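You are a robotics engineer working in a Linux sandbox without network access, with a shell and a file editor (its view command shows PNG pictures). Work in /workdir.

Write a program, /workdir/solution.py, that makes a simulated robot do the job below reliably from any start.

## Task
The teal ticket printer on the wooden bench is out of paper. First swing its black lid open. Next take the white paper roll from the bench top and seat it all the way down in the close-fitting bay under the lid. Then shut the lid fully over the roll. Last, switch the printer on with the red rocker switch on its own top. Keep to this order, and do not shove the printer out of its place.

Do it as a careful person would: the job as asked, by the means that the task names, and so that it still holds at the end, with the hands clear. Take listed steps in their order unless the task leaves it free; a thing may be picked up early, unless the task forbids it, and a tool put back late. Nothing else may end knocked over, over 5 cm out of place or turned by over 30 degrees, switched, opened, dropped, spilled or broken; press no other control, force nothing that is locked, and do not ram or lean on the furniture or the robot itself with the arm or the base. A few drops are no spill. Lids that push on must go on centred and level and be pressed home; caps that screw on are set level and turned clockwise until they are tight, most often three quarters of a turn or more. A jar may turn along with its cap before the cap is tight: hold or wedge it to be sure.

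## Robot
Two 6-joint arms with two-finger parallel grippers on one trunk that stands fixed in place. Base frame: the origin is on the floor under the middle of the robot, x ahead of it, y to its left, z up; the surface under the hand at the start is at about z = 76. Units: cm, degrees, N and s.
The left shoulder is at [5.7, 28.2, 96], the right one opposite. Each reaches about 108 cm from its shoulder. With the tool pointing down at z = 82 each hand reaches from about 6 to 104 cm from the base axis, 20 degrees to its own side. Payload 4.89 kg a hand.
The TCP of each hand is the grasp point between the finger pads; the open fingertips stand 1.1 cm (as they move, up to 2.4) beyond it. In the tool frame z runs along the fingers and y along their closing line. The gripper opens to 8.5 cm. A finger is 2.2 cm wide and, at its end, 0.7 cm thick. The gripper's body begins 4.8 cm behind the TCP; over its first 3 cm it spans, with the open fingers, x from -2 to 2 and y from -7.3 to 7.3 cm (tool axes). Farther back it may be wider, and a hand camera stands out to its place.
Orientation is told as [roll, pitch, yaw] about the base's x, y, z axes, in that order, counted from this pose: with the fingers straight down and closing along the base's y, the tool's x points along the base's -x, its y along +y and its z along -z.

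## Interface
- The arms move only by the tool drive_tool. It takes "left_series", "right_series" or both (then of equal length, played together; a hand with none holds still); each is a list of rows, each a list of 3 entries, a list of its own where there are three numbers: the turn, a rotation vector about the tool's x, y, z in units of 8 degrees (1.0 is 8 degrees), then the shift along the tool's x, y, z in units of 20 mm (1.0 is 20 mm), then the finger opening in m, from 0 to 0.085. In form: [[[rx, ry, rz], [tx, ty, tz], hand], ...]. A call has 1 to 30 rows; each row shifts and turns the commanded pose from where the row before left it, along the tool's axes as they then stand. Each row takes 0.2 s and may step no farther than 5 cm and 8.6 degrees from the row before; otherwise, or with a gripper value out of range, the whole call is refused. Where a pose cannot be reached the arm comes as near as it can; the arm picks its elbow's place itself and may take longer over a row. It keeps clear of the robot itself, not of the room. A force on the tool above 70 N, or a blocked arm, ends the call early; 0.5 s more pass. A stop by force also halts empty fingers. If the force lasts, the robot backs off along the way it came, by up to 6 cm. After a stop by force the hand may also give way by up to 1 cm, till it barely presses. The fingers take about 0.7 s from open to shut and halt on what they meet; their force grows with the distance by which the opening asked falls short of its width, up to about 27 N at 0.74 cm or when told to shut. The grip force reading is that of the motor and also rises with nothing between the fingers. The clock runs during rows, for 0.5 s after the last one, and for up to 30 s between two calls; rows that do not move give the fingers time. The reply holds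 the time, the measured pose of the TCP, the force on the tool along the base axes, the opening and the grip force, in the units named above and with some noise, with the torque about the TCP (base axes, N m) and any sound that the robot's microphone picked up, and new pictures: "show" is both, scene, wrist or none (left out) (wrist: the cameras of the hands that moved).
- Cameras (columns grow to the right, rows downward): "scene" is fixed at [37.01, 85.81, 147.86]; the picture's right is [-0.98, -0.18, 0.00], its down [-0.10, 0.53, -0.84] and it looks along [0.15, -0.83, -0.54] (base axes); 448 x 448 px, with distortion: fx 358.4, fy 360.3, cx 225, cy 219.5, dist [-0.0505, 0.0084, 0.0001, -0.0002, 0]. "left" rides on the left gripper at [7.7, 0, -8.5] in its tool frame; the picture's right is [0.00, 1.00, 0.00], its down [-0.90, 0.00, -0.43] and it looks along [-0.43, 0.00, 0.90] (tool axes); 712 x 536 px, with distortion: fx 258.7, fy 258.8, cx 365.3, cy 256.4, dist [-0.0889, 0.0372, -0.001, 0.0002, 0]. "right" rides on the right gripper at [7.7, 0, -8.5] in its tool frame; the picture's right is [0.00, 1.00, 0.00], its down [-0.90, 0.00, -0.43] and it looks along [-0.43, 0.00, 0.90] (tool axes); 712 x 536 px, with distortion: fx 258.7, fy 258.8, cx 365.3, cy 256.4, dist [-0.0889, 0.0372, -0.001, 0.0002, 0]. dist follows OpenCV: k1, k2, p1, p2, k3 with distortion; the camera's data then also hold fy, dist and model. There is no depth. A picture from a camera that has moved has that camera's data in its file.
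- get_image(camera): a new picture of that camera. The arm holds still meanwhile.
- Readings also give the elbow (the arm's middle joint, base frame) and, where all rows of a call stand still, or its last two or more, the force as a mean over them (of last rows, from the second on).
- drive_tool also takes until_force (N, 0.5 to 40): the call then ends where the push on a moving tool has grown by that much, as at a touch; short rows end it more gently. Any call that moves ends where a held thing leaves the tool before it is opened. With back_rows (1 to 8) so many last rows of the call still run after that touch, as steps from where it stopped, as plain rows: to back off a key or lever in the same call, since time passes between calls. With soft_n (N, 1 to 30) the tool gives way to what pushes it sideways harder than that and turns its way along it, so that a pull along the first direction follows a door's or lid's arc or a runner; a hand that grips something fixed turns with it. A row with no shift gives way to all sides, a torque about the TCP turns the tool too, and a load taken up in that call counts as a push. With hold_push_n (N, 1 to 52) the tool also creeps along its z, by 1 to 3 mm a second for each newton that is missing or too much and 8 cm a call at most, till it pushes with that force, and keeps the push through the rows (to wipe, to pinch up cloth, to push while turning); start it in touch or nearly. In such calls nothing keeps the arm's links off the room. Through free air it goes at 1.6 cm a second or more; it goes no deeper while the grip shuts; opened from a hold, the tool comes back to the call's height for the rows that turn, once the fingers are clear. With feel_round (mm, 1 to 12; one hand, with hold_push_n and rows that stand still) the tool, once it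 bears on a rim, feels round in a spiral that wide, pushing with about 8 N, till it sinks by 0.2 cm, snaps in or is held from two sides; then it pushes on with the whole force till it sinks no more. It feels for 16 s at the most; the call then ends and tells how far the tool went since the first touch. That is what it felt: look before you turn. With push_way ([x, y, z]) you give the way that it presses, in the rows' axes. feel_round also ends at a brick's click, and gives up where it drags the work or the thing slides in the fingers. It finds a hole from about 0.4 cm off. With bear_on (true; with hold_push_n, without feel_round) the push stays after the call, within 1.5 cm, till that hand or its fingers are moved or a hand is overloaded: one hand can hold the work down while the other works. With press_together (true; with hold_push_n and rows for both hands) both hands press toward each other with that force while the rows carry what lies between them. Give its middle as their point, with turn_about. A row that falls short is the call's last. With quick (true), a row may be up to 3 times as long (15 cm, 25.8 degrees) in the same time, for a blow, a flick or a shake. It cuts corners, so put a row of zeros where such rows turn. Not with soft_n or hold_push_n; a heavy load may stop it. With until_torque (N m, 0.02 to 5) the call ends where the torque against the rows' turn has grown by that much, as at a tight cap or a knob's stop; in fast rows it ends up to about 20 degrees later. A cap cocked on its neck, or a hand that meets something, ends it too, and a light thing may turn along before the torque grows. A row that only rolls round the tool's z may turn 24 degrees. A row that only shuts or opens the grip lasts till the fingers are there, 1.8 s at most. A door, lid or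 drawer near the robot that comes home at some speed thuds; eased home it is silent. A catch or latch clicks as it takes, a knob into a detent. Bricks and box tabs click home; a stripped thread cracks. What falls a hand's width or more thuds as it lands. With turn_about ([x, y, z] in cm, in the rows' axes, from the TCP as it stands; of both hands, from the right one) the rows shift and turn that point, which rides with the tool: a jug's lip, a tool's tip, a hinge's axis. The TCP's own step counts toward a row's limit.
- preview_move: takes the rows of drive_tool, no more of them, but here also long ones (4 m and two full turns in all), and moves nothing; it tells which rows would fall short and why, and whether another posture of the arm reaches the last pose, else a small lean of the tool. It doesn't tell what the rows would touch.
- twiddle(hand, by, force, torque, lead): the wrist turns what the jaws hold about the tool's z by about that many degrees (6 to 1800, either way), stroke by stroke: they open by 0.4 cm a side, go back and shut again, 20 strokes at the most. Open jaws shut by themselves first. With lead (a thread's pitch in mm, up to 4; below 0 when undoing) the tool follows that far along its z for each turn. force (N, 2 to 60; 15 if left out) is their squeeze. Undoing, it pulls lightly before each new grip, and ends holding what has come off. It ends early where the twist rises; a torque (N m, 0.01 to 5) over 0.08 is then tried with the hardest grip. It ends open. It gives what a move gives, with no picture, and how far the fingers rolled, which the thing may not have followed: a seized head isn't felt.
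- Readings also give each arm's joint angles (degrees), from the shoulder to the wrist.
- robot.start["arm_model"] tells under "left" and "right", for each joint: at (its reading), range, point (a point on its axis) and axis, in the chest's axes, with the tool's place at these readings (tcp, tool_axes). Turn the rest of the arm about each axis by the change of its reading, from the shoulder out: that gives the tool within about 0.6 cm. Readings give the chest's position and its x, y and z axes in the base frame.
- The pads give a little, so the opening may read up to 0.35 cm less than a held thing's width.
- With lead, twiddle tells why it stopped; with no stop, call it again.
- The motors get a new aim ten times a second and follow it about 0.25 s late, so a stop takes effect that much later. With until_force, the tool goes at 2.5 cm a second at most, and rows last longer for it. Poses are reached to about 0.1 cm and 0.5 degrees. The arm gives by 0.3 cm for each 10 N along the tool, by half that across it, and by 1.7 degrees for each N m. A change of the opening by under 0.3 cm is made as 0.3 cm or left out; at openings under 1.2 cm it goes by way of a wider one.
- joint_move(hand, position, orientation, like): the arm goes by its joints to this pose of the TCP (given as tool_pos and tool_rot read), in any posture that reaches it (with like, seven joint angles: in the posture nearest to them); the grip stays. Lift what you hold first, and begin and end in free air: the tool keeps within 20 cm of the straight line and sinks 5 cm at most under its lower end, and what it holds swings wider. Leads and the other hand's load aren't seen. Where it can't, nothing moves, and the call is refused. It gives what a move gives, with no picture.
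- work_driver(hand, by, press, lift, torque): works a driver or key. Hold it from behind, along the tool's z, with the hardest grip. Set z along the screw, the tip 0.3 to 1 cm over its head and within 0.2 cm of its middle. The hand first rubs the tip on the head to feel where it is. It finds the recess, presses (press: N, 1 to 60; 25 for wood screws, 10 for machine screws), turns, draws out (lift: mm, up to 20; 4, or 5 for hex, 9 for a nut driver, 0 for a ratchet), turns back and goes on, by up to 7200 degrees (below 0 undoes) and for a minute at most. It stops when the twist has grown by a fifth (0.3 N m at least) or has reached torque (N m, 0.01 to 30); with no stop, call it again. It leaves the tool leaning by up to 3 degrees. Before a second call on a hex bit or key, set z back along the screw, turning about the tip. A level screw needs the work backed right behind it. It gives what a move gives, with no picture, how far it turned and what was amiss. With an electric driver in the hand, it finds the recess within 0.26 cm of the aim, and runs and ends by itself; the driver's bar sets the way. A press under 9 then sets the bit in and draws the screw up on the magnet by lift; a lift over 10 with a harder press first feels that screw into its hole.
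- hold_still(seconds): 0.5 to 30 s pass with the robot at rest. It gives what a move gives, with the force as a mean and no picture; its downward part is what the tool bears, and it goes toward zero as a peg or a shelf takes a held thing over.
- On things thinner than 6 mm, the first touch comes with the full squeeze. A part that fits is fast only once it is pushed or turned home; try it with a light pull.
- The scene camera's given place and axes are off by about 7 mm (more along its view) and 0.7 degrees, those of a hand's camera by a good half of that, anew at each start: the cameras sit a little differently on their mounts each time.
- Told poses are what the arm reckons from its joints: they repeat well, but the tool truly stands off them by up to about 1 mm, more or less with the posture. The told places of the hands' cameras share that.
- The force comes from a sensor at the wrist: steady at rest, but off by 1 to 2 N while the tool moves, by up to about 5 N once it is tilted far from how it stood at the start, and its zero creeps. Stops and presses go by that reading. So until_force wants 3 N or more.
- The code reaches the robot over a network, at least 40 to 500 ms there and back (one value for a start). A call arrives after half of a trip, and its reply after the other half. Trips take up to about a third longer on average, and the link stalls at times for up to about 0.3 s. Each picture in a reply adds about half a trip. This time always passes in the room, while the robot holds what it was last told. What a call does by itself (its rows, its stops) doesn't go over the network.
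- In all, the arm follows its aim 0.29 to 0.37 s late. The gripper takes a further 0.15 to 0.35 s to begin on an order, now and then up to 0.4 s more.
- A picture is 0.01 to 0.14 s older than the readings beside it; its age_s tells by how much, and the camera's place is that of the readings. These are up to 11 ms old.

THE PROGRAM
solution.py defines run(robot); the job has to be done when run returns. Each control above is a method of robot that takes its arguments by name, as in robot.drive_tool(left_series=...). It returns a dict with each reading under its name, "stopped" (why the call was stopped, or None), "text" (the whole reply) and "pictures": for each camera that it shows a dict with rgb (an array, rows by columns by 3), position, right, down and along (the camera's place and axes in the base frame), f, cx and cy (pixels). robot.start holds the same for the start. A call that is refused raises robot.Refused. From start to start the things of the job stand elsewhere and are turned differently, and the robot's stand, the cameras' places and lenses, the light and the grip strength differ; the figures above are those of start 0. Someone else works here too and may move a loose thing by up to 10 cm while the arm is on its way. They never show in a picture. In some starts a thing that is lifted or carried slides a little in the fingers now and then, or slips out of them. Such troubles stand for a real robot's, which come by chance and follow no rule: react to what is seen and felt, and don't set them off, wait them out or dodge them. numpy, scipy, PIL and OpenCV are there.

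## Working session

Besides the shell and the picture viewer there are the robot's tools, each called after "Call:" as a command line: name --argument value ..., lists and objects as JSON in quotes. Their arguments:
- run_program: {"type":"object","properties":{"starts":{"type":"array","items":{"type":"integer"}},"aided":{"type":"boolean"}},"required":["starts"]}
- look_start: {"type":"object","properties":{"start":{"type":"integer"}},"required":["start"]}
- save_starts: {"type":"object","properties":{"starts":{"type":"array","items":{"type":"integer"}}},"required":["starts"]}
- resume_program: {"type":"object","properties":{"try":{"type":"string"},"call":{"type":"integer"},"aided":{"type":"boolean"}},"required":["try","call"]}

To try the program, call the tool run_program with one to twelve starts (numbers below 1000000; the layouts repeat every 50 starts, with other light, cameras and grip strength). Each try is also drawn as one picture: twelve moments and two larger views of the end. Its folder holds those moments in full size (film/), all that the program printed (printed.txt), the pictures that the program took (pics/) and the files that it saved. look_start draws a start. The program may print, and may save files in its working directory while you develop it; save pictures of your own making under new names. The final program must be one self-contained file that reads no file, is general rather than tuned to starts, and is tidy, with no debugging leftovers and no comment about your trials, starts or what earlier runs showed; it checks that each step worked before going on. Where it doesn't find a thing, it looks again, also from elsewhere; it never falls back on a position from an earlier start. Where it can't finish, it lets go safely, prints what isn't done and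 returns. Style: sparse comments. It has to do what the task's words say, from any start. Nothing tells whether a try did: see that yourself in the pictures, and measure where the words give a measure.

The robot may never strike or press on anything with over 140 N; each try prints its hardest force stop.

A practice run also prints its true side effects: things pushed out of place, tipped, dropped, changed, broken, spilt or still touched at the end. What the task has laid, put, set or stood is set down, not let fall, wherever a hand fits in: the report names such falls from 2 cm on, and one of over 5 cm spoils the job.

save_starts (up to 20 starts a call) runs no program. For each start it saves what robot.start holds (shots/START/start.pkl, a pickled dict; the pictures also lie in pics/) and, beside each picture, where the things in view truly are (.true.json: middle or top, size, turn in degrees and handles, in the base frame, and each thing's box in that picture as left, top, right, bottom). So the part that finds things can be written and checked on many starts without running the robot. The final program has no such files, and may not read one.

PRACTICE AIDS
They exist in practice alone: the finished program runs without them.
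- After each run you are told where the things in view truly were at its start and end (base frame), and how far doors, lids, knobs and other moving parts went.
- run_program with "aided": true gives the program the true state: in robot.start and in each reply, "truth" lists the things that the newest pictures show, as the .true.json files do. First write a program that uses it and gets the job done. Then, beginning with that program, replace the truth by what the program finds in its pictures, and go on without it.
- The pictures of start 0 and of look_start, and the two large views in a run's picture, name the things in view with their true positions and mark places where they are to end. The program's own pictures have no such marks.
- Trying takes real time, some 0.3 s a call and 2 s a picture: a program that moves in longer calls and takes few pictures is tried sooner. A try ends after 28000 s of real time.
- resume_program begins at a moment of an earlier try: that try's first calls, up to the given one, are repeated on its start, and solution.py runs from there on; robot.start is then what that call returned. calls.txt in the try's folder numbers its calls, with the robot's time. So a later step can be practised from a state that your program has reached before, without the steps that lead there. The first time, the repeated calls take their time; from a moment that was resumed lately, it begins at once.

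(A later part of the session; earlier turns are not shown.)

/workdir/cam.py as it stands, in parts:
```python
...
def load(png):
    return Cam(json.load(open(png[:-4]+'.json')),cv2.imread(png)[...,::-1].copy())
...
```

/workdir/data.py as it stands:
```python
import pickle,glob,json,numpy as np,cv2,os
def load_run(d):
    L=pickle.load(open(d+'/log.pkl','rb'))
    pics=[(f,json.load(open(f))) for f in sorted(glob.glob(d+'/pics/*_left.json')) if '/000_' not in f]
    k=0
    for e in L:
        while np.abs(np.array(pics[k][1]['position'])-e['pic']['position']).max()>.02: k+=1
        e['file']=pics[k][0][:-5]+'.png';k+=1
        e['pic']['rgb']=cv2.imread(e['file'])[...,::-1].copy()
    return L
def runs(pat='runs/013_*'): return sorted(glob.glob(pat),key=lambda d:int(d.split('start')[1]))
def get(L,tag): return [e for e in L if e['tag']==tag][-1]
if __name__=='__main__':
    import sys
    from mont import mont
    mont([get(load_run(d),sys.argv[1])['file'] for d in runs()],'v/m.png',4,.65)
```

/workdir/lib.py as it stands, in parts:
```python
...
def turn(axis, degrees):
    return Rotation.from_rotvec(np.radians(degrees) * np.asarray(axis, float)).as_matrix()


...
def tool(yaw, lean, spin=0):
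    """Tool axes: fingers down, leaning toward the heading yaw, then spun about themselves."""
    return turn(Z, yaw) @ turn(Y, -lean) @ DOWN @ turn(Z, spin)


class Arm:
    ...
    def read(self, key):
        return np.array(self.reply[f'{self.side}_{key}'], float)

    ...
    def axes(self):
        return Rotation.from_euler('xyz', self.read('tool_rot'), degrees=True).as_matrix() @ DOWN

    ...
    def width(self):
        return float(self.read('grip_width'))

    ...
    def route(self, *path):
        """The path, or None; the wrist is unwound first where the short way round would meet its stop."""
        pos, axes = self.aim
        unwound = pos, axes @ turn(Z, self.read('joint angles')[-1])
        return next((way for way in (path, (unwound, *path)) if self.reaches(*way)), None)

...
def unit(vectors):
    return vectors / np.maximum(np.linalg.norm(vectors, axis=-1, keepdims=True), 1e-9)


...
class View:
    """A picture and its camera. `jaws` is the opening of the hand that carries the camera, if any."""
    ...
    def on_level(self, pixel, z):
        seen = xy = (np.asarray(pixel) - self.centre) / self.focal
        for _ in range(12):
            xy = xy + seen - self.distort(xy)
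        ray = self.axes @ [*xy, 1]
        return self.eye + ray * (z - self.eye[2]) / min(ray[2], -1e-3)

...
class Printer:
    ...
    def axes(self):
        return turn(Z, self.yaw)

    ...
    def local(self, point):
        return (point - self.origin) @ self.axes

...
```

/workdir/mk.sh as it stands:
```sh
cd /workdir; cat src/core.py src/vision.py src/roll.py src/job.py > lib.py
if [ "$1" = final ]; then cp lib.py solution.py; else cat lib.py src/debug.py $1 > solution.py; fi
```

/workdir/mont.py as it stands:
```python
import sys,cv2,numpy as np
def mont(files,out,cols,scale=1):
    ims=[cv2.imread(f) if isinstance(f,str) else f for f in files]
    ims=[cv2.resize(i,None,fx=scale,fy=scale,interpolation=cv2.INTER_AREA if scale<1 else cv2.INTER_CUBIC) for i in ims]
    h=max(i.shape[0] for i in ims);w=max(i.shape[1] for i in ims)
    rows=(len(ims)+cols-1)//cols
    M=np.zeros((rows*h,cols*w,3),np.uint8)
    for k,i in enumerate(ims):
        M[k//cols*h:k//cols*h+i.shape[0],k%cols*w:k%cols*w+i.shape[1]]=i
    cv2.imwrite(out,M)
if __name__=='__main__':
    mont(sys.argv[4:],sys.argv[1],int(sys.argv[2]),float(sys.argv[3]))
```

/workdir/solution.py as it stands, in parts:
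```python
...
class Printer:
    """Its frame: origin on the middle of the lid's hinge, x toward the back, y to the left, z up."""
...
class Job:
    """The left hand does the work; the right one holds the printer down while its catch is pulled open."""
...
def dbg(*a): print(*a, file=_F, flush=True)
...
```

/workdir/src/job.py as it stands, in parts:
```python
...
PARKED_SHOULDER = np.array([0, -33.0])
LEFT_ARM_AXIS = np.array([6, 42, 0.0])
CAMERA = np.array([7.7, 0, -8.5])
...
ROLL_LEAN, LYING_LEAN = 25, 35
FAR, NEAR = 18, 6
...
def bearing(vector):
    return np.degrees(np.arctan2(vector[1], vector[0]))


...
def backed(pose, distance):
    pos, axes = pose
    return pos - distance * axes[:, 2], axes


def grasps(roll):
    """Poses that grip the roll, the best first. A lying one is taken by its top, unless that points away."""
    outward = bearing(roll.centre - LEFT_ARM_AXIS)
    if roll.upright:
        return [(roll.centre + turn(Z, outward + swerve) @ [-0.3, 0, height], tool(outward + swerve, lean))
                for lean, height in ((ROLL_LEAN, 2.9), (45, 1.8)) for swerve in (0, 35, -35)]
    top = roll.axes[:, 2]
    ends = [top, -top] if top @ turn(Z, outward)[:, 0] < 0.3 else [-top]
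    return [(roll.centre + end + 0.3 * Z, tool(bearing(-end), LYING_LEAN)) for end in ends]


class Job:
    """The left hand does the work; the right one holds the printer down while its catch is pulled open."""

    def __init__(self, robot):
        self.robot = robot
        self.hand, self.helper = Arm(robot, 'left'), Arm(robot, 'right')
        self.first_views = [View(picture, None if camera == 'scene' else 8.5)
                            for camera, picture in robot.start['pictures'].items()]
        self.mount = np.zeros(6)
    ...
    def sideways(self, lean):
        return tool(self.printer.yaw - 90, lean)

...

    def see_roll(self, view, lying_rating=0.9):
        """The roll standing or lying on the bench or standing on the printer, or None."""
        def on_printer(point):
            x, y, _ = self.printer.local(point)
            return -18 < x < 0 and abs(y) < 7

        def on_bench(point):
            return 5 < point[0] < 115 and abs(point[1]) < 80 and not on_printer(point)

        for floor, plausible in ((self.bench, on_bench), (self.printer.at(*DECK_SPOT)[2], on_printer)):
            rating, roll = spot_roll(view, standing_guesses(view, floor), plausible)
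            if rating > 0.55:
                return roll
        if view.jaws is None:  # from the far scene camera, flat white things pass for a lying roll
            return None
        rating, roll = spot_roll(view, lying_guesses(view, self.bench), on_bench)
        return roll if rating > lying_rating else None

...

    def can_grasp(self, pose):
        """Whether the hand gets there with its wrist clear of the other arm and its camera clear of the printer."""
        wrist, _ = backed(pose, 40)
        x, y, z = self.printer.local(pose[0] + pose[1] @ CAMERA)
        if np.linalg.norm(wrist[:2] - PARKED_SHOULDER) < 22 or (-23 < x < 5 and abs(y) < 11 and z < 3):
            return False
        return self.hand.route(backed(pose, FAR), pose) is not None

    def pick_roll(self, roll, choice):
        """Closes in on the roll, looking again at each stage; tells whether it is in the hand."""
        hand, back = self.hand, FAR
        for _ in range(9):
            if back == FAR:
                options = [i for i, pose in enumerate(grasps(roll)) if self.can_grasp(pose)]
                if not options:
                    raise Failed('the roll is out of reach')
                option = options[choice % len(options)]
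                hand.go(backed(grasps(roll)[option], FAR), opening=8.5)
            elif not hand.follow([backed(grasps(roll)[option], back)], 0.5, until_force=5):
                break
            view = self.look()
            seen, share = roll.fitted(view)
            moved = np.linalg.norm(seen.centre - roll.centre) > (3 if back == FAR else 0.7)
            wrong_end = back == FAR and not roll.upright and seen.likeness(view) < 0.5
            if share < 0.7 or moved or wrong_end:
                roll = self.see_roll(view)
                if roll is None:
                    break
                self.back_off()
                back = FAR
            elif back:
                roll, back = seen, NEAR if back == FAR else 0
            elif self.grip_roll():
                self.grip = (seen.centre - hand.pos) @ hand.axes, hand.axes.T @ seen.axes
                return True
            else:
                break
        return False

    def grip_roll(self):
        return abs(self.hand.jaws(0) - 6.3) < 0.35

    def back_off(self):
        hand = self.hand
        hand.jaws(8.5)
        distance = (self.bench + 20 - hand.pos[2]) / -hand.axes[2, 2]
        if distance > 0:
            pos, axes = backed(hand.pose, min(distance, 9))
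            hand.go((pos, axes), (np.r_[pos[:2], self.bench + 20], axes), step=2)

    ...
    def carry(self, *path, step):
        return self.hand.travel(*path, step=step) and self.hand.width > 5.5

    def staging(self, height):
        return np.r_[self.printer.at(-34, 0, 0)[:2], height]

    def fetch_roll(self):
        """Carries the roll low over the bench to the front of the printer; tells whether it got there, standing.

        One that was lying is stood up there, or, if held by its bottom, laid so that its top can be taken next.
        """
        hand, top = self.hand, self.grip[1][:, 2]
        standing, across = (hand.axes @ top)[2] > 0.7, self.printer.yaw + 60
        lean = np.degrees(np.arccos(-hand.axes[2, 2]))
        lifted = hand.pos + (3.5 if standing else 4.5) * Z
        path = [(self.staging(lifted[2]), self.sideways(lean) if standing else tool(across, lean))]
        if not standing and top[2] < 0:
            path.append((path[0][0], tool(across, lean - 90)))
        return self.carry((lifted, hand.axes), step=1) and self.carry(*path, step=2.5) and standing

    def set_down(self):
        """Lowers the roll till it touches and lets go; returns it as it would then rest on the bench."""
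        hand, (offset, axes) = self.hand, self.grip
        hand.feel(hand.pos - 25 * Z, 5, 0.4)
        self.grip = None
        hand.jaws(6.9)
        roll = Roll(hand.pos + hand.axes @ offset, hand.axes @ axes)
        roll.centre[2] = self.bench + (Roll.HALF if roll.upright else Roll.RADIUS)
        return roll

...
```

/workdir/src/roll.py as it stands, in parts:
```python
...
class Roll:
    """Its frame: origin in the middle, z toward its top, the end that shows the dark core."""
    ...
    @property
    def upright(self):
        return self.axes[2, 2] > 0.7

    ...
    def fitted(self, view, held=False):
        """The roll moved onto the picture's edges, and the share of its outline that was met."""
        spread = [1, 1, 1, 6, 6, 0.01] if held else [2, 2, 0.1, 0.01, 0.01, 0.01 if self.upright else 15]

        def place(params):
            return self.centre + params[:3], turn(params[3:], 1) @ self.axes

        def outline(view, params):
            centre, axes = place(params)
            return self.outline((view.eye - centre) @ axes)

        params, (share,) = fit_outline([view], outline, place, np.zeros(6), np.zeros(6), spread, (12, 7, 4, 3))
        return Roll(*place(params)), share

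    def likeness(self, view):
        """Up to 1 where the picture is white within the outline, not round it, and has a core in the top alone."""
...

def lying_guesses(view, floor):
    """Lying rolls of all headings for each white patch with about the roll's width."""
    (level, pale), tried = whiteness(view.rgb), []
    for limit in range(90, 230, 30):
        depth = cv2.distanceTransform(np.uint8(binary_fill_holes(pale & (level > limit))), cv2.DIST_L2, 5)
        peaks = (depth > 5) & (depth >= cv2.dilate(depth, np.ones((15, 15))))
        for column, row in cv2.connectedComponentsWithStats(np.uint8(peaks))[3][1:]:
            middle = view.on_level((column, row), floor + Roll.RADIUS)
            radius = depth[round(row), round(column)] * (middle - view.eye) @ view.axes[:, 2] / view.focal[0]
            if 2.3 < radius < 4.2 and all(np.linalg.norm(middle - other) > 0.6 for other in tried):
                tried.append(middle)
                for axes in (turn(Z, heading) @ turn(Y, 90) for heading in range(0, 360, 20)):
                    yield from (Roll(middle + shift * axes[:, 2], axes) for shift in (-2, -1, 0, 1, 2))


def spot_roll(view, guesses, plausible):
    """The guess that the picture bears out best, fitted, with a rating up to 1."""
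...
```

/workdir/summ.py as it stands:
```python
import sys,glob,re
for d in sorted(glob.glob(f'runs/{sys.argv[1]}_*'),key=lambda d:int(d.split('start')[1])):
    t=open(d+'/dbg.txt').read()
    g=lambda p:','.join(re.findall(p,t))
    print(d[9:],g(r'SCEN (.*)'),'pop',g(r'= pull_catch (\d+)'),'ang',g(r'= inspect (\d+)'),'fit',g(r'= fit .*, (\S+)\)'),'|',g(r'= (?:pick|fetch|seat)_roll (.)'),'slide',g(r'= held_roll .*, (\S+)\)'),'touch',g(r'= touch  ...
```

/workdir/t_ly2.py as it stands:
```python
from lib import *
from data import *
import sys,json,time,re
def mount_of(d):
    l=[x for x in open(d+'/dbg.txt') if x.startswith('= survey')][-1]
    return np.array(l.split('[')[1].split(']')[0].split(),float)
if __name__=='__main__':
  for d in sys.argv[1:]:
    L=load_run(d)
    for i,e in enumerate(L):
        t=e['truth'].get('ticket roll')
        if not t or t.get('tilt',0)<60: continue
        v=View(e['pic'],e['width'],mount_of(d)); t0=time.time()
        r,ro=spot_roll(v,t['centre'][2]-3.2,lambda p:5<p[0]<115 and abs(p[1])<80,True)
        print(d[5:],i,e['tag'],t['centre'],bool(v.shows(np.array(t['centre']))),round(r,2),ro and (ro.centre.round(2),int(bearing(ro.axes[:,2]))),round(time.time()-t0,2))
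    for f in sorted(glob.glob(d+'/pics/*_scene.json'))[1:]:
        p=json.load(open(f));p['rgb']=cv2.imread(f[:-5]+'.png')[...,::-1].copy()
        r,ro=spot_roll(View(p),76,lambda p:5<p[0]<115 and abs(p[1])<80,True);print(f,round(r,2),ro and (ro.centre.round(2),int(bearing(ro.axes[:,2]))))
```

```bash
cd /workdir && python summ.py 026; for s in 120 124; do echo == $s; grep -v "^= spot_roll (0, None)" runs/026_start$s/dbg.txt | sed "s/{'printer lid'.*'ticket roll': //; s/, 'printer switch'.*//" | cut -c1-130 | sed -n '/DROP/,$p' | head -70; done
```

```text
start118 drop1 pop 5 ang 97,98,98,9,1 fit 1.00,1.00,0.98,0.88,0.94,0.97 | T,F,T,T,T slide -0.02,-0.05 touch 0.48,0.42,0.01,0.01,0.12,-0.10 F 6,9,12,16,6 |   
start119 drop2 pop 5 ang 98,98,9,3 fit 1.00,1.00,0.93 | T,T,F slide 0.31 touch 0.36,0.40,-0.02,-0.00,0.13,-0.14 F 6,9,12,16,6,9,12 |   
start120 drop2 pop 4 ang 98,99,99,99,99,99,98,99,99 fit 0.20,0.98,1.00,0.97,0.85,0.60,0.83,0.65,0.83,0.60,0.85,0.62,0.86,0.80,0.57,0.82,0.66,0.79,0.66,0.83,0.65,0.87,0.72,0.41,0.82,0.68,0.78,0.73,0.50,0.89,0.71,0.54,0.82,0.66,0.82,0.67,0.84,0.59,0.86,0.63,0.82 | T,T,F,F,F,F,F,F,F,F slide 0.05 touch 0.44 F  |   
start121 drop1 pop 4 ang 96,97,99,8,1 fit 1.00,1.00,0.93,0.94,0.86,0.94 | T,F,T,T,T slide -0.07,-0.07 touch 0.41,0.38,0.00,-0.01,0.13,-0.14 F 6,9,12,6 |   
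start122 drop2 pop 5 ang 98,98,99,8,1 fit 1.00,1.00,0.98,0.98,0.99,1.00 | T,T,F,T,T,T slide -0.05,0.01,0.10 touch 0.33,0.42,0.00,0.02,0.11,-0.07 F 6,9,12,6 | thud  
start123 drop2 pop 5 ang 97,97,99,8,2 fit 0.33,1.00,0.99,0.99,0.98,0.99,0.96 | T,T,F,T,T,T slide -0.02,-0.04,-0.02 touch 0.44,0.39,0.02,0.03,0.14,-0.15 F 6,9,12,6,9 |   
start124 drop2 pop 5 ang 98,97 fit 1.00,1.00,0.97 | T,T,F slide -0.06 touch 0.45 F  |   
start162 drop2 pop 4 ang 98,98,8,2 fit 0.17,0.99,1.00,0.97 | T,T,F slide -0.03 touch 0.31,0.40,0.02,0.04,0.14,-0.10 F 6,9,12,6,9 |   
== 120
DROP at 11 17
  l 111.8 seat_roll<load_roll p=[82.61, 13.46, 93.87] F=[-0.3, 2.3, -0.3] w=7.29 e=[-0.07  0.11  0.  ]   ['heard: click']
  l 114.3 jaws<seat_roll p=[82.64, 13.47, 94.2] F=[-0.4, 1.6, 5.5] w=0.0 e=[-0.04  0.12  0.33]   
= seat_roll False 
  l 116.0 jaws<grip_roll p=[82.64, 13.47, 94.2] F=[-0.2, 2.0, 5.5] w=0.0 e=[0. 0. 0.]   
  l 119.1 jaws<back_off p=[82.64, 13.47, 94.15] F=[0.0, 2.5, -0.7] w=8.51 e=[ 0.    0.   -0.05]   
  l 121.1 back_off<load_roll p=[82.49, 14.21, 95.63] F=[-0.1, 2.3, -0.5] w=8.51 e=[ 0.07 -0.08 -0.34]   
PIC 9 load_roll ([82.9, 10.8, 88.3], 4)
  l 126.0 inspect<load_roll p=[80.21, 12.41, 103.43] F=[0.3, 1.6, -1.2] w=8.51 e=[-0.02  0.04  0.06]   
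PIC 10 inspect<load_roll ([82.9, 10.8, 88.3], 4)
= track 0.93 Printer[94.65 16.26 85.37] 15.03
= inspect 99 
= is_seated False 
  l 130.8 load_roll p=[80.2, 12.34, 98.27] F=[-0.3, 1.3, 0.3] w=8.51 e=[ 0.03 -0.03 -0.1 ]   
= spot_roll (0.65, Roll[83.04 10.7  88.21][0. 0. 1.]) 
= find_roll Roll[83.04 10.7  88.21][0. 0. 1.] 
  l 135.9 pick_roll<load_roll p=[75.73, 13.76, 107.42] F=[0.1, 1.8, -1.2] w=8.51 e=[0.01 0.08 0.  ]   
PIC 11 pick_roll<load_roll ([82.9, 10.8, 88.3], 4)
= fit (Roll[83.04 10.99 88.21][0. 0. 1.], 0.85)
  l 142.0 pick_roll<load_roll p=[80.41, 12.08, 96.55] F=[-0.1, 1.9, -0.6] w=8.51 e=[0.   0.03 0.  ] 5  
PIC 12 pick_roll<load_roll ([82.9, 10.8, 88.3], 4)
= fit (Roll[83.11 10.87 88.24][0. 0. 1.], 0.60)
= spot_roll (0.62, Roll[83.2  10.83 88.19][0. 0. 1.]) 
  l 144.4 jaws<back_off p=[80.4, 12.07, 96.54] F=[-0.3, 2.0, -0.8] w=8.51 e=[-0.01  0.02 -0.01]   
  l 148.3 pick_roll<load_roll p=[75.89, 13.79, 107.42] F=[0.5, 2.0, -1.0] w=8.51 e=[ 0.02 -0.    0.02]   
PIC 13 pick_roll<load_roll ([82.9, 10.8, 88.3], 4)
= fit (Roll[83.06 10.91 88.19][0. 0. 1.], 0.83)
  l 154.5 pick_roll<load_roll p=[80.39, 11.93, 96.42] F=[-0.2, 1.7, -0.5] w=8.51 e=[-0.04 -0.04 -0.11] 5  
PIC 14 pick_roll<load_roll ([82.9, 10.8, 88.3], 4)
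= fit (Roll[83.15 10.88 88.23][0. 0. 1.], 0.65)
= spot_roll (0.62, Roll[83.26 10.87 88.18][0. 0. 1.]) 
  l 156.9 jaws<back_off p=[80.39, 11.94, 96.42] F=[0.0, 1.8, -0.7] w=8.51 e=[-0.04 -0.03 -0.11]   
  l 160.9 pick_roll<load_roll p=[75.86, 13.81, 107.33] F=[0.2, 2.3, -1.0] w=8.51 e=[-0.07 -0.01 -0.06]   
PIC 15 pick_roll<load_roll ([82.9, 10.8, 88.3], 4)
= fit (Roll[83.03 10.94 88.19][0. 0. 1.], 0.83)
  l 167.0 pick_roll<load_roll p=[80.26, 12.07, 96.51] F=[0.1, 2.2, -0.6] w=8.51 e=[-0.14  0.07 -0.01] 5  
PIC 16 pick_roll<load_roll ([82.9, 10.8, 88.3], 4)
= fit (Roll[83.14 10.89 88.22][0. 0. 1.], 0.60)
= spot_roll (0.62, Roll[83.2  10.88 88.19][0. 0. 1.]) 
  l 169.4 jaws<back_off p=[80.24, 12.08, 96.53] F=[-0.3, 2.3, -0.7] w=8.51 e=[-0.16  0.08  0.01]   
  l 173.4 pick_roll<load_roll p=[75.74, 13.88, 107.42] F=[0.0, 2.3, -0.9] w=8.51 e=[-0.12  0.04  0.02]   
PIC 17 pick_roll<load_roll ([82.9, 10.8, 88.3], 4)
= fit (Roll[83.04 10.94 88.2 ][0. 0. 1.], 0.85)
  l 179.5 pick_roll<load_roll p=[80.48, 11.92, 96.59] F=[-0.3, 2.7, -0.4] w=8.51 e=[ 0.07 -0.08  0.05] 5  
PIC 18 pick_roll<load_roll ([82.9, 10.8, 88.3], 4)
= fit (Roll[83.12 10.9  88.23][0. 0. 1.], 0.62)
= spot_roll (0.59, Roll[83.17 10.9  88.2 ][0. 0. 1.]) 
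  l 182.0 jaws<back_off p=[80.47, 11.94, 96.6] F=[-0.4, 2.5, -0.4] w=8.51 e=[ 0.06 -0.06  0.06]   
  l 185.9 pick_roll<load_roll p=[75.88, 13.85, 107.42] F=[-0.3, 2.3, -1.3] w=8.51 e=[ 0.04 -0.    0.01]   
PIC 19 pick_roll<load_roll ([82.9, 10.8, 88.3], 4)
= fit (Roll[83.03 10.94 88.2 ][0. 0. 1.], 0.86)
= pick_roll False 
  l 188.1 jaws<back_off p=[75.88, 13.85, 107.4] F=[-0.3, 2.1, -1.0] w=8.51 e=[ 0.    0.   -0.02]   
PIC 20 load_roll ([82.9, 10.8, 88.3], 4)
  l 194.3 inspect<load_roll p=[80.19, 12.39, 103.46] F=[0.4, 1.3, -0.7] w=8.51 e=[0.02 0.02 0.09]   
PIC 21 inspect<load_roll ([82.9, 10.8, 88.3], 4)
= track 0.91 Printer[94.69 16.26 85.37] 15.02
= inspect 99 
= is_seated False 
  l 199.0 load_roll p=[80.24, 12.37, 98.34] F=[0.1, 1.6, 0.5] w=8.51 e=[ 0.04 -0.01 -0.03]   
= spot_roll (0.87, Roll[83.07 10.93 88.17][0. 0. 1.]) 
= find_roll Roll[83.07 10.93 88.17][0. 0. 1.] 
  l 205.2 pick_roll<load_roll p=[75.37, 9.11, 107.44] F=[0.4, 1.7, -1.1] w=8.51 e=[ 0.01 -0.03  0.06]   
PIC 22 pick_roll<load_roll ([82.9, 10.8, 88.3], 4)
= fit (Roll[83.09 10.99 88.19][ 0. -0.  1.], 0.80)
  l 211.5 pick_roll<load_roll p=[80.34, 10.4, 96.48] F=[-0.1, 1.7, -0.5] w=8.51 e=[ 0.01  0.05 -0.04] 5  
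PIC 23 pick_roll<load_roll ([82.9, 10.8, 88.3], 4)
= fit (Roll[82.93 11.02 88.26][ 0. -0.  1.], 0.57)
= spot_roll (0.55, Roll[83.02 11.05 88.22][ 0. -0.  1.]) 
  l 214.0 jaws<back_off p=[80.33, 10.4, 96.49] F=[0.0, 2.0, -0.7] w=8.51 e=[ 0.    0.05 -0.03]   
== 124
DROP at 10 17
  l 92.7 seat_roll<load_roll p=[85.87, 12.89, 93.79] F=[-0.3, -0.4, -0.4] w=7.24 e=[ 0.05  0.07 -0.03]   
  l 95.2 jaws<seat_roll p=[85.87, 12.9, 93.82] F=[-0.2, -0.4, -0.3] w=0.0 e=[0.05 0.08 0.  ]   
= seat_roll False 
  l 96.7 jaws<grip_roll p=[85.87, 12.9, 93.82] F=[-0.5, -0.6, -0.3] w=0.0 e=[0. 0. 0.]   
  l 98.9 jaws<back_off p=[85.87, 12.9, 93.82] F=[-0.3, -0.4, -0.1] w=8.52 e=[0. 0. 0.]   
  l 100.7 back_off<load_roll p=[85.57, 13.76, 95.91] F=[-0.4, -0.2, -0.4] w=8.52 e=[-0.04 -0.08 -0.01]   
PIC 8 load_roll ([69.1, 8.8, 79.4], 180)
  l 104.9 inspect<load_roll p=[85.2, 12.46, 103.34] F=[0.5, 0.3, -0.8] w=8.52 e=[0.07 0.13 0.02]   
PIC 9 inspect<load_roll ([69.1, 8.8, 79.4], 180)
= track 1.00 Printer[99.62 16.28 85.32] 15.32
= inspect 97 
= is_seated False 
  l 108.9 load_roll p=[85.21, 12.27, 98.3] F=[-0.8, 0.3, 0.6] w=8.52 e=[ 0.06 -0.05 -0.02]   
= spot_roll (0.59, Roll[68.47  8.56 79.12][-0.81 -0.59 -0.  ]) 
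= spot_roll (0.36, Roll[83.73 45.02 79.12][-0.02  1.   -0.  ]) 
  r 113.2 views_around<find_roll p=[47.99, -11.92, 156.0] F=[-1.6, -0.8, -0.3] w=0.0 e=[-0.01  0.08  0.  ]   
= spot_roll (0.29, Roll[39.15 -8.1  79.32][0. 0. 1.]) 
  l 116.8 views_around<find_roll p=[49.87, 20.0, 109.94] F=[0.5, 0.2, -0.4] w=8.52 e=[-0.13  0.   -0.06]   
PIC 10 views_around<find_roll ([69.1, 8.8, 79.4], 180)
= spot_roll (0.77, Roll[69.49  8.62 79.12][ 0.96 -0.29 -0.  ]) 
  l 121.7 views_around<find_roll p=[45.03, 9.96, 109.94] F=[0.3, 0.0, 0.2] w=8.52 e=[ 0.03 -0.04 -0.06]   
PIC 11 views_around<find_roll ([69.1, 8.8, 79.4], 180)
= spot_roll (0.70, Roll[69.41  8.69 79.11][ 0.95 -0.31 -0.  ]) 
  l 126.8 views_around<find_roll p=[70.03, 15.02, 111.96] F=[0.3, 0.0, -0.1] w=8.52 e=[ 0.03  0.02 -0.04]   
PIC 12 views_around<find_roll ([69.1, 8.8, 79.4], 180)
= spot_roll (0.52, Roll[63.67  5.44 79.12][-0.54  0.84  0.  ]) 
  l 131.8 views_around<find_roll p=[41.99, -18.09, 112.06] F=[-0.7, 0.1, 0.0] w=8.52 e=[-0.01 -0.09  0.06]   
PIC 13 views_around<find_roll ([69.1, 8.8, 79.4], 180)
= spot_roll (0.62, Roll[ 55.83 -16.92  79.12][-0.05  1.   -0.  ]) 
  l 136.2 views_around<find_roll p=[70.07, -12.01, 112.03] F=[0.3, -0.2, 0.0] w=8.52 e=[ 0.07 -0.01  0.03]   
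PIC 14 views_around<find_roll ([69.1, 8.8, 79.4], 180)
= spot_roll (0.38, Roll[ 57.62 -72.81  79.12][ 1.    0.02 -0.  ]) 
  l 141.5 views_around<find_roll p=[44.91, 34.9, 109.73] F=[0.9, -0.1, -0.1] w=8.52 e=[-0.09 -0.1  -0.27]   
PIC 15 views_around<find_roll ([69.1, 8.8, 79.4], 180)
= spot_roll (0.53, Roll[69.37  8.59 79.12][ 0.9  -0.45 -0.  ]) 
= spot_roll (0.59, Roll[68.47  8.56 79.12][-0.81 -0.59 -0.  ]) 
= spot_roll (0.36, Roll[83.73 45.02 79.12][-0.02  1.   -0.  ]) 
= spot_roll (0.29, Roll[39.15 -8.1  79.32][0. 0. 1.]) 
= spot_roll (0.77, Roll[69.49  8.62 79.12][ 0.96 -0.29 -0.  ]) 
= spot_roll (0.70, Roll[69.41  8.69 79.11][ 0.95 -0.31 -0.  ]) 
= spot_roll (0.52, Roll[63.67  5.44 79.12][-0.54  0.84  0.  ]) 
= spot_roll (0.62, Roll[ 55.83 -16.92  79.12][-0.05  1.   -0.  ]) 
= spot_roll (0.38, Roll[ 57.62 -72.81  79.12][ 1.    0.02 -0.  ]) 
= spot_roll (0.53, Roll[69.37  8.59 79.12][ 0.9  -0.45 -0.  ]) 
  l 157.0 jaws<let_go p=[44.91, 34.9, 109.74] F=[0.9, 0.1, -0.1] w=8.52 e=[0.   0.   0.01]   
```

```bash
cd /workdir && python -c "
from data import *
from mont import mont
A=load_run('runs/026_start120');B=load_run('runs/026_start124')
mont([A[i]['file'] for i in (10,11,12)]+[B[i]['file'] for i in (8,9,10)],'v/m.png',3,.7)
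"
```

```text
(no output)
```

View /workdir/v/m.png

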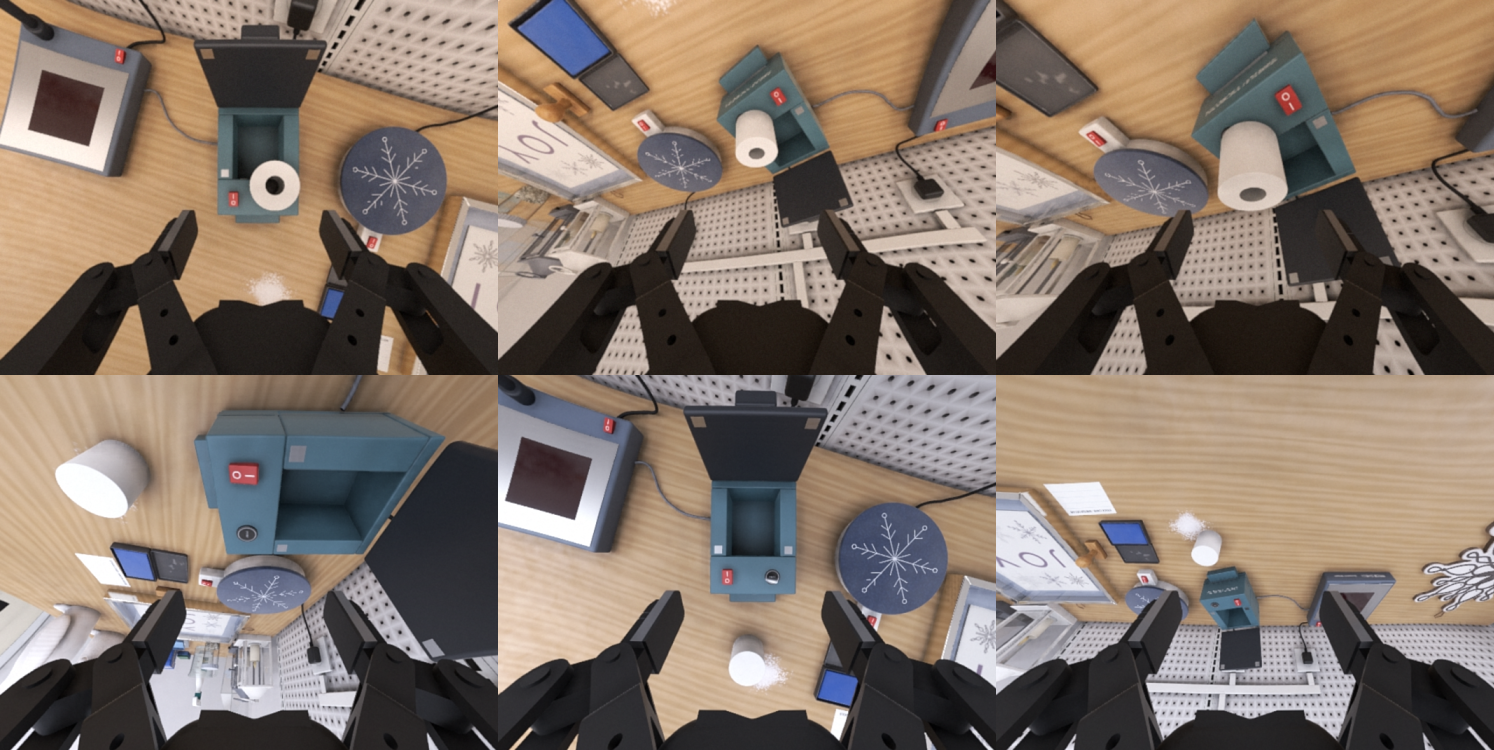

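```bash
cd /workdir && python - <<'EOF'
def sub(f,*pairs):
    s=open(f).read()
    for a,b in pairs:
        assert a in s,a
        s=s.replace(a,b)
    open(f,'w').write(s)
sub('src/roll.py',
("""    def upright(self):
        return self.axes[2, 2] > 0.7""","""    def standing(self):
        return abs(self.axes[2, 2]) > 0.7"""),
("self.upright","self.standing"),
('''def lying_guesses(view, floor):
    """Lying rolls of all headings for each white patch with about the roll's width."""''',
'''def fallen_guesses(view, floor):
    """Rolls upside down and lying at all headings for each white patch with about the roll's width."""'''),
("""                tried.append(middle)
""","""                tried.append(middle)
                for height in (0, 1.1, 2.2, 3.3):
                    yield Roll(view.on_level((column, row), floor + Roll.HALF + height) - height * Z, turn(X, 180))
"""))
s=open('src/job.py').read()
a=s.index("def grasps(roll)");b=s.index("class Job")
s=s[:a]+'''def grasps(roll):
    """Poses that grip the roll, the best first."""
    if roll.standing:
        outward = bearing(roll.centre - LEFT_ARM_AXIS)
        return [(roll.centre + turn(Z, outward + swerve) @ [-0.3, 0, height], tool(outward + swerve, lean))
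                for lean, height in ((ROLL_LEAN, 2.9), (45, 1.8)) for swerve in (0, 35, -35)]
    top = roll.axes[:, 2]
    return [(roll.centre + end + 0.3 * Z, tool(bearing(-end), LYING_LEAN)) for end in (top, -top)]


'''+s[b:]
a=s.index("    def can_grasp");b=s.index("    def pick_roll")
s=s[:a]+'''    def can_grasp(self, pose):
        """Whether the hand gets there from the arm's side, clear of the other arm and of the printer."""
        (pos, axes), (wrist, _) = pose, backed(pose, 40)
        backward = axes[:2, 2] @ unit((pos - LEFT_ARM_AXIS)[:2]) < -0.17
        near_helper = np.linalg.norm(wrist[:2] - PARKED_SHOULDER) < 22
        x, y, z = self.printer.local(pos + axes @ CAMERA)
        near_printer = -23 < x < 5 and abs(y) < 11 and z < 3
        return not (backward or near_helper or near_printer) and bool(self.hand.route(backed(pose, FAR), pose))

'''+s[b:]
a=s.index("            moved = np.linalg.norm(seen.centre");b=s.index("            elif self.grip_roll():")
s=s[:a]+'''            if share < 0.7 or (back == FAR and not roll.standing and seen.likeness(view) < 0.5):
                seen = self.see_roll(view)
                if seen is None:
                    break
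            moved = np.linalg.norm(seen.centre - roll.centre) > (3 if back == FAR else 0.7)
            turned = seen.axes[:, 2] @ roll.axes[:, 2] < 0.9
            roll = seen
            if moved or turned:
                self.back_off()
                back = FAR
            elif back:
                back = NEAR if back == FAR else 0
'''+s[b:]
a=s.index("    def fetch_roll");b=s.index("    def set_down")
s=s[:a]+'''    def fetch_roll(self):
        """Carries the roll low over the bench to the front of the printer; tells whether it got there, upright.

        A fallen one is stood up there, or, if held by its bottom, laid so that its top can be taken next.
        """
        hand, top = self.hand, self.grip[1][:, 2]
        rise, across = (hand.axes @ top)[2], self.printer.yaw + 60
        upright, lean = rise > 0.7, np.degrees(np.arccos(-hand.axes[2, 2]))
        lifted = hand.pos + (3.5 if upright else 4.5) * Z
        path = [(self.staging(lifted[2]), self.sideways(lean) if upright else tool(across, lean))]
        if not upright and (top[2] < 0 or rise < -0.7):
            path.append((path[0][0], tool(across, lean - 90)))
        return self.carry((lifted, hand.axes), step=1) and self.carry(*path, step=2.5) and upright

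'''+s[b:]
open('src/job.py','w').write(s)
sub('src/job.py',("roll.upright","roll.standing"),("lying_guesses","fallen_guesses"),("lying_rating","fallen_rating"),
("self.grip = (seen.centre - hand.pos) @ hand.axes, hand.axes.T @ seen.axes","self.grip = (roll.centre - hand.pos) @ hand.axes, hand.axes.T @ roll.axes"),
("flat white things pass for a lying roll","flat white things pass for a fallen roll"),
("The roll standing or lying on the bench or standing on the printer, or None.","The roll on the bench, upright or fallen, or upright on the printer, or None."))
EOF
sed -i 's/lying_guesses/fallen_guesses/g' t_ly*.py; sh mk.sh; grep -n "upright\|lying" src/*.py | cut -c1-150
cat > t_ly7.py <<'EOF'
from t_ly2 import *
from multiprocessing import Pool
import pickle
cv2.setNumThreads(1)
ok=lambda p:5<p[0]<115 and abs(p[1])<80
up=lambda v:[g for g in fallen_guesses(v,76) if g.standing]
def do(d):
    try: L=load_run(d);m=mount_of(d)
    except Exception: return []
    o=[];seen=set()
    for i,e in enumerate(L):
        t=e['truth'].get('ticket roll')
        if e['pos'][2]<90: continue
        key=tuple((e['pos']/2).round())
        if key in seen: continue
        seen.add(key)
        v=View(e['pic'],e['width'],m);r,ro=spot_roll(v,up(v),ok)
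        if ro: o.append((round(float(r),2),d[5:]+f'#{i}',t and t.get('tilt',0),t and round(float(np.linalg.norm(ro.centre-t['centre'])),1),tuple(ro.centre[:2].round().tolist())))
    return o
def st(s):
    S=pickle.load(open(f'shots/{s}/start.pkl','rb'));T={t['name']:t for f in glob.glob(f'shots/{s}/pics/*.true.json') for t in json.load(open(f))['things']};o=[]
    for k in('left','right'):
        v=View(S['pictures'][k],8.5);r,ro=spot_roll(v,up(v),ok)
        o.append((round(float(r),2),f'{s}{k[0]}',ro and round(float(np.linalg.norm(ro.centre-T['ticket roll']['centre'])))))
    return o
if __name__=='__main__':
    P=Pool(2);O=sum(P.map(do,sorted(glob.glob('runs/02[0-6]_*'))),[])
    for o in sorted(O,key=lambda o:-o[0])[:25]: print(o)
    print(sorted(sum(P.map(st,range(40)),[]),key=lambda o:-o[0])[:10])
EOF
time python t_ly7.py
```

```text
src/job.py:232:        """The roll on the bench, upright or fallen, or upright on the printer, or None."""
src/job.py:325:        """Carries the roll low over the bench to the front of the printer; tells whether it got there, upright.
src/job.py:331:        upright, lean = rise > 0.7, np.degrees(np.arccos(-hand.axes[2, 2]))
src/job.py:332:        lifted = hand.pos + (3.5 if upright else 4.5) * Z
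src/job.py:333:        path = [(self.staging(lifted[2]), self.sideways(lean) if upright else tool(across, lean))]
src/job.py:334:        if not upright and (top[2] < 0 or rise < -0.7):
src/job.py:336:        return self.carry((lifted, hand.axes), step=1) and self.carry(*path, step=2.5) and upright
src/job.py:383:        lying = (Roll(printer.at(x, 0, BAY_FLOOR[2] + Roll.RADIUS), printer.axes @ turn(axis, 90))
src/job.py:385:        return rating > 0.55 or any(roll.fitted(view)[1] > 0.8 for roll in lying)
src/roll.py:101:    """Rolls upside down and lying at all headings for each white patch with about the roll's width."""
(0.97, '026_start124#8', 180, 0.2, (69.0, 9.0))
(0.97, '026_start124#10', 180, 0.0, (69.0, 9.0))
(0.94, '026_start124#11', 180, 0.1, (69.0, 9.0))
(0.9, '026_start124#12', 180, 0.1, (69.0, 9.0))
(0.74, '022_start83#10', 91, 47.5, (75.0, -20.0))
(0.73, '021_start83#18', 0, 77.1, (89.0, -72.0))
(0.72, '021_start85#19', 0, 41.9, (67.0, -10.0))
(0.72, '023_start101#11', 91, 43.2, (53.0, -25.0))
(0.72, '023_start101#14', 91, 49.6, (69.0, -36.0))
(0.7, '026_start120#22', 4, 38.7, (111.0, 36.0))
(0.69, '022_start85#19', 91, 19.7, (67.0, -11.0))
(0.69, '022_start88#10', 91, 69.3, (111.0, 35.0))
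(0.68, '021_start83#20', 0, 123.6, (107.0, 70.0))
(0.66, '022_start87#11', 91, 50.1, (72.0, -34.0))
(0.66, '025_start112#15', 91, 51.7, (111.0, 34.0))
(0.65, '024_start110#4', 0, 52.1, (53.0, -66.0))
(0.64, '021_start83#13', 0, 78.1, (88.0, -74.0))
(0.64, '022_start83#19', 91, 96.3, (91.0, -74.0))
(0.64, '022_start87#12', 91, 49.8, (72.0, -34.0))
(0.64, '024_start104#1', 0, 88.1, (115.0, -36.0))
(0.63, '022_start87#10', 91, 82.5, (113.0, 44.0))
(0.63, '022_start87#15', 91, 69.3, (78.0, 76.0))
(0.63, '026_start120#41', 4, 41.2, (114.0, 37.0))
(0.62, '022_start85#9', 91, 13.8, (57.0, 7.0))
(0.62, '022_start88#11', 91, 68.9, (111.0, 35.0))
[(0.74, '0l', 28), (0.72, '4r', 35), (0.72, '11r', 11), (0.72, '17r', 30), (0.71, '24l', 53), (0.71, '26l', 21), (0.7, '28l', 35), (0.69, '3l', 52), (0.69, '12r', 31), (0.69, '21l', 38)]
real	1m39.318s
user	3m3.068s
sys	0m1.011s
```

```bash
cd /workdir && grep "= survey" runs/026_start124/dbg.txt runs/026_start120/dbg.txt runs/025_start112/dbg.txt; for r in 026_start124 026_start120 025_start112; do echo $r; grep -n "get_image" runs/$r/calls.txt | sed -n 9,12p | cut -c1-150; done
cat > /tmp/res.py <<'EOF'

KNOWN = {124: ((99.62, 16.28, 85.32), 15.32), 120: ((94.65, 16.26, 85.37), 15.03), 112: ((94.69, 16.35, 85.35), 15.54)}
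def _known(s):
    s.printer = Printer(*KNOWN[WHICH]); s.mount = np.array(MOUNT); s.bench = s.printer.origin[2] - 9.4; s.lid = 98
    s.first_views = []
    s.hand.opening = 8.5; s.helper.opening = 0
Job.find_printer = _known
Job.open_lid = lambda s: None
EOF
cat > rs.sh <<'EOF'
cd /workdir; n=${1##*start}; m=$(grep "= survey" runs/$1/dbg.txt | tail -1 | sed 's/.*(\[//; s/\].*//' | xargs | tr ' ' ','); (cat /tmp/res.py; echo "WHICH, MOUNT = $n, [$m]") > /tmp/res2.py; sh mk.sh /tmp/res2.py
EOF
sh rs.sh 026_start124; tail -3 solution.py
```

```text
runs/026_start124/dbg.txt:= survey ([ 0.09 -0.18  1.21  0.2   0.14 -0.03], 0.90) Printer[99.77 16.24 84.87] 15.00
runs/026_start124/dbg.txt:= survey ([ 0.07  0.08  0.82  0.22  0.2  -0.1 ], 0.65) Printer[99.75 16.25 85.32] 15.01
runs/026_start120/dbg.txt:= survey ([-0.08 -0.08 -0.2  -0.09 -0.13  0.02], 0.91) Printer[94.75 16.27 84.92] 15.03
runs/026_start120/dbg.txt:= survey ([-0.14  0.17 -0.58 -0.02  0.02 -0.15], 0.87) Printer[94.69 16.31 85.37] 15.13
runs/025_start112/dbg.txt:= survey ([ 0.08 -0.55 -0.99  0.18 -0.03  0.02], 0.93) Printer[94.76 16.19 85.  ] 15.08
runs/025_start112/dbg.txt:= survey ([ 0.02 -0.37 -1.33  0.22  0.1  -0.16], 0.85) Printer[94.67 16.23 85.35] 15.16
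026_start124
69:69 100.7 s get_image
72:72 105.0 s get_image
77:77 113.2 s get_image
81:81 116.8 s get_image
026_start120
73:73 107.9 s get_image
80:80 121.4 s get_image
83:83 126.3 s get_image
94:94 136.2 s get_image
025_start112
76:76 111.6 s get_image
83:83 125.0 s get_image
86:86 130.0 s get_image
91:91 138.3 s get_image
Job.find_printer = _known
Job.open_lid = lambda s: None
WHICH, MOUNT = 124, [0.07,0.08,0.82,0.22,0.2,-0.1]
```

Call:
resume_program --try "026_start124" --call 72 --aided true

```text
start 124: the program ran to its end; ended at 351 s after 170 calls; force stops 0; side effects: none; picture: runs/027_start124/film.png
truly, at the start (base frame, cm): printer lid middle [93.8, 14.6, 85.4], turned to -0.0 degrees (shut 0.0, open 100.0); ticket roll middle [34.7, -36.9, 79.4], turned -95.0 degrees; printer switch middle [84.0, 16.1, 85.0], turned to 9.0 degrees (shut 9.0, open -9.0); print key middle [85.9, 9.4, 84.9], slid to -0.0 (shut 0.0, open 0.2)
truly, at the end (base frame, cm): printer lid middle [93.9, 14.7, 85.4], turned to -0.0 degrees (shut 0.0, open 100.0); ticket roll middle [93.1, 14.5, 80.6], turned -140.0 degrees; printer switch middle [84.1, 16.2, 85.0], turned to -9.0 degrees (shut 9.0, open -9.0); print key middle [86.0, 9.4, 84.9], slid to -0.0 (shut 0.0, open 0.2); ticket printer middle [89.7, 13.5, 80.4], turned -75.0 degrees; ticket printer plug middle [113.8, 13.5, 90.0], turned -90.0 degrees; ticket printer cord middle [107.5, 13.1, 80.8]; data cable middle [95.4, 32.3, 76.5]; turntable switch middle [81.9, -13.0, 78.8], turned to 9.0 degrees (shut 9.0, open -9.0); turntable plate middle [95.0, -13.0, 80.0], turned to -0.0 degrees (shut 0.0, open 360.0); display turntable middle [92.5, -13.0, 77.7], turned -90.0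 degrees; ink pad middle [70.0, -13.0, 76.8], turned -90.0 degrees; price checker plug middle [113.8, 41.0, 90.0], turned -90.0 degrees; price checker switch middle [104.2, 45.5, 80.7], turned to 9.0 degrees (shut 9.0, open -9.0)
truly, parts that move: printer lid turns from 0 (shut) to 100 (open) degrees: -0 at the start, -0 to 100 on the way, -0 at the end; printer switch turns from 9 (shut) to -9 (open) degrees: 9 at the start, -9 to 9 on the way, -9 at the end; print key slides from 0 (shut) to 2 (open) mm: -0 at the start, -0 to -0 on the way, -0 at the end; turntable switch turns from 9 (shut) to -9 (open) degrees: 9 at the start, 9 to 9 on the way, 9 at the end; turntable plate turns from 0 (shut) to 360 (open) degrees: -0 at the start, -0 to -0 on the way, -0 at the end; price checker switch turns from 9 (shut) to -9 (open) degrees: 9 at the start, 9 to 9 on the way, 9 at the end
The roll is seated, the lid shut and the printer on.
```

```bash
cd /workdir && grep -E "^(PIC|= (fit|pick|fetch|set_down|seat|held|find))" runs/027_start124/dbg.txt | sed "s/{'printer lid'.*'ticket roll': //; s/, 'printer switch'.*//" | cut -c1-130; sh rs.sh 026_start120
```

```text
PIC 0 views_around<find_roll ([69.1, 8.8, 79.4], 180)
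= find_roll Roll[69.15  8.79 79.32][ 0. -0. -1.] 
PIC 1 pick_roll<load_roll ([69.1, 8.8, 79.4], 180)
= fit (Roll[69.07  8.86 79.34][ 0. -0. -1.], 1.00)
PIC 2 pick_roll<load_roll ([69.1, 8.8, 79.4], 180)
= fit (Roll[69.03  8.89 79.43][ 0. -0. -1.], 0.97)
PIC 3 pick_roll<load_roll ([69.1, 8.8, 79.4], 180)
= fit (Roll[69.    8.91 79.52][ 0. -0. -1.], 0.90)
= pick_roll True 
= fetch_roll False 
= set_down Roll[66.14  4.6  79.12][-0.25 -0.97 -0.  ] 
PIC 4 pick_roll<load_roll ([66.2, 4.4, 79.2], 91)
= fit (Roll[66.22  4.38 79.13][-0.26 -0.96 -0.  ], 0.90)
PIC 5 pick_roll<load_roll ([66.2, 4.4, 79.2], 91)
= fit (Roll[66.28  4.44 79.22][-0.25 -0.97 -0.  ], 0.87)
PIC 6 pick_roll<load_roll ([66.2, 4.4, 79.2], 91)
= fit (Roll[66.31  4.56 79.3 ][-0.26 -0.97 -0.  ], 0.91)
= pick_roll True 
= fetch_roll False 
= set_down Roll[67.    7.97 79.12][ 0.26  0.97 -0.  ] 
PIC 7 pick_roll<load_roll ([66.9, 8.3, 79.1], 91)
= fit (Roll[66.88  8.31 79.13][ 0.26  0.97 -0.  ], 0.99)
PIC 8 pick_roll<load_roll ([66.9, 8.3, 79.1], 91)
= fit (Roll[66.97  8.32 79.14][ 0.24  0.97 -0.  ], 0.91)
PIC 9 pick_roll<load_roll ([66.9, 8.3, 79.1], 91)
= fit (Roll[66.95  8.37 79.17][ 0.26  0.97 -0.  ], 0.95)
= pick_roll True 
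= fetch_roll False 
= set_down Roll[66.77  6.99 79.32][-0.02 -0.    1.  ] 
PIC 10 pick_roll<load_roll ([66.8, 6.9, 79.4], 0)
= fit (Roll[66.82  7.   79.33][-0.02 -0.    1.  ], 0.97)
PIC 11 pick_roll<load_roll ([66.8, 6.9, 79.4], 0)
= fit (Roll[66.81  7.03 79.43][-0.02 -0.    1.  ], 0.98)
PIC 12 pick_roll<load_roll ([66.8, 6.9, 79.4], 0)
= fit (Roll[66.71  7.08 79.52][-0.02 -0.    1.  ], 0.86)
= pick_roll True 
= fetch_roll True 
PIC 13 seat_roll<load_roll ([67.0, 6.9, 82.9], 0)
= held_roll (Roll[66.98  7.04 83.07][-0.  0.  1.], -0.02) 
PIC 14 seat_roll<load_roll ([93.0, 14.4, 90.9], 0)
= held_roll (Roll[93.02 14.59 91.  ][-0.   -0.01  1.  ], -0.03) 
= seat_roll True 
PIC 15 load_roll ([93.1, 14.4, 80.6], 0)
PIC 16 inspect<load_roll ([93.1, 14.4, 80.6], 0)
PIC 17 inspect<shut_lid ([93.1, 14.5, 80.6], 0)
PIC 18 inspect<switch_on ([93.1, 14.5, 80.6], 0)
```

Call:
resume_program --try "026_start120" --call 83 --aided true

```text
start 120: the program ran to its end; ended at 382 s after 170 calls; force stops 0; side effects: none; picture: runs/028_start120/film.png
truly, at the start (base frame, cm): printer lid middle [88.8, 14.6, 85.4], turned to -0.0 degrees (shut 0.0, open 100.0); ticket roll middle [40.9, -30.1, 79.4], turned -8.0 degrees; printer switch middle [79.0, 16.1, 85.0], turned to 9.0 degrees (shut 9.0, open -9.0); stock card middle [52.5, -20.0, 76.0], turned -87.0 degrees; rubber stamp middle [67.0, -24.5, 79.9], turned 0.0 degrees
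truly, at the end (base frame, cm): printer lid middle [95.8, 16.5, 91.5], turned to 98.9 degrees (shut 0.0, open 100.0); ticket roll middle [82.9, 10.8, 88.3], turned -3.0 degrees; printer roll bay top [88.4, 14.5, 77.2], turned -75.0 degrees; printer switch middle [79.1, 16.1, 85.0], turned to 9.0 degrees (shut 9.0, open -9.0); ticket printer middle [84.7, 13.5, 80.4], turned -75.0 degrees; ticket printer plug middle [108.8, 13.5, 90.0], turned -90.0 degrees; ticket printer cord middle [102.4, 13.0, 80.9]; turntable switch middle [76.9, -13.0, 78.8], turned to 9.0 degrees (shut 9.0, open -9.0); turntable plate middle [90.0, -13.0, 80.0], turned to -0.0 degrees (shut 0.0, open 360.0); data cable middle [90.5, 32.3, 76.5]; display turntable middle [87.5, -13.0, 77.7], turned -90.0 degrees
truly, parts that move: printer lid turns from 0 (shut) to 100 (open) degrees: -0 at the start, -0 to 98.9 on the way, 98.9 at the end; printer switch turns from 9 (shut) to -9 (open) degrees: 9 at the start, 9 to 9 on the way, 9 at the end; print key slides from 0 (shut) to 2 (open) mm: -0 at the start, -0 to 1.5 on the way, 0.2 at the end; turntable switch turns from 9 (shut) to -9 (open) degrees: 9 at the start, 9 to 9 on the way, 9 at the end; turntable plate turns from 0 (shut) to 360 (open) degrees: -0 at the start, -0 to -0 on the way, -0 at the end; price checker switch turns from 9 (shut) to -9 (open) degrees: 9 at the start, 9 to 9 on the way, 9 at the end
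Stopped: the roll could not be seated. Not done: seat the roll, shut the lid, switch the printer on.
```

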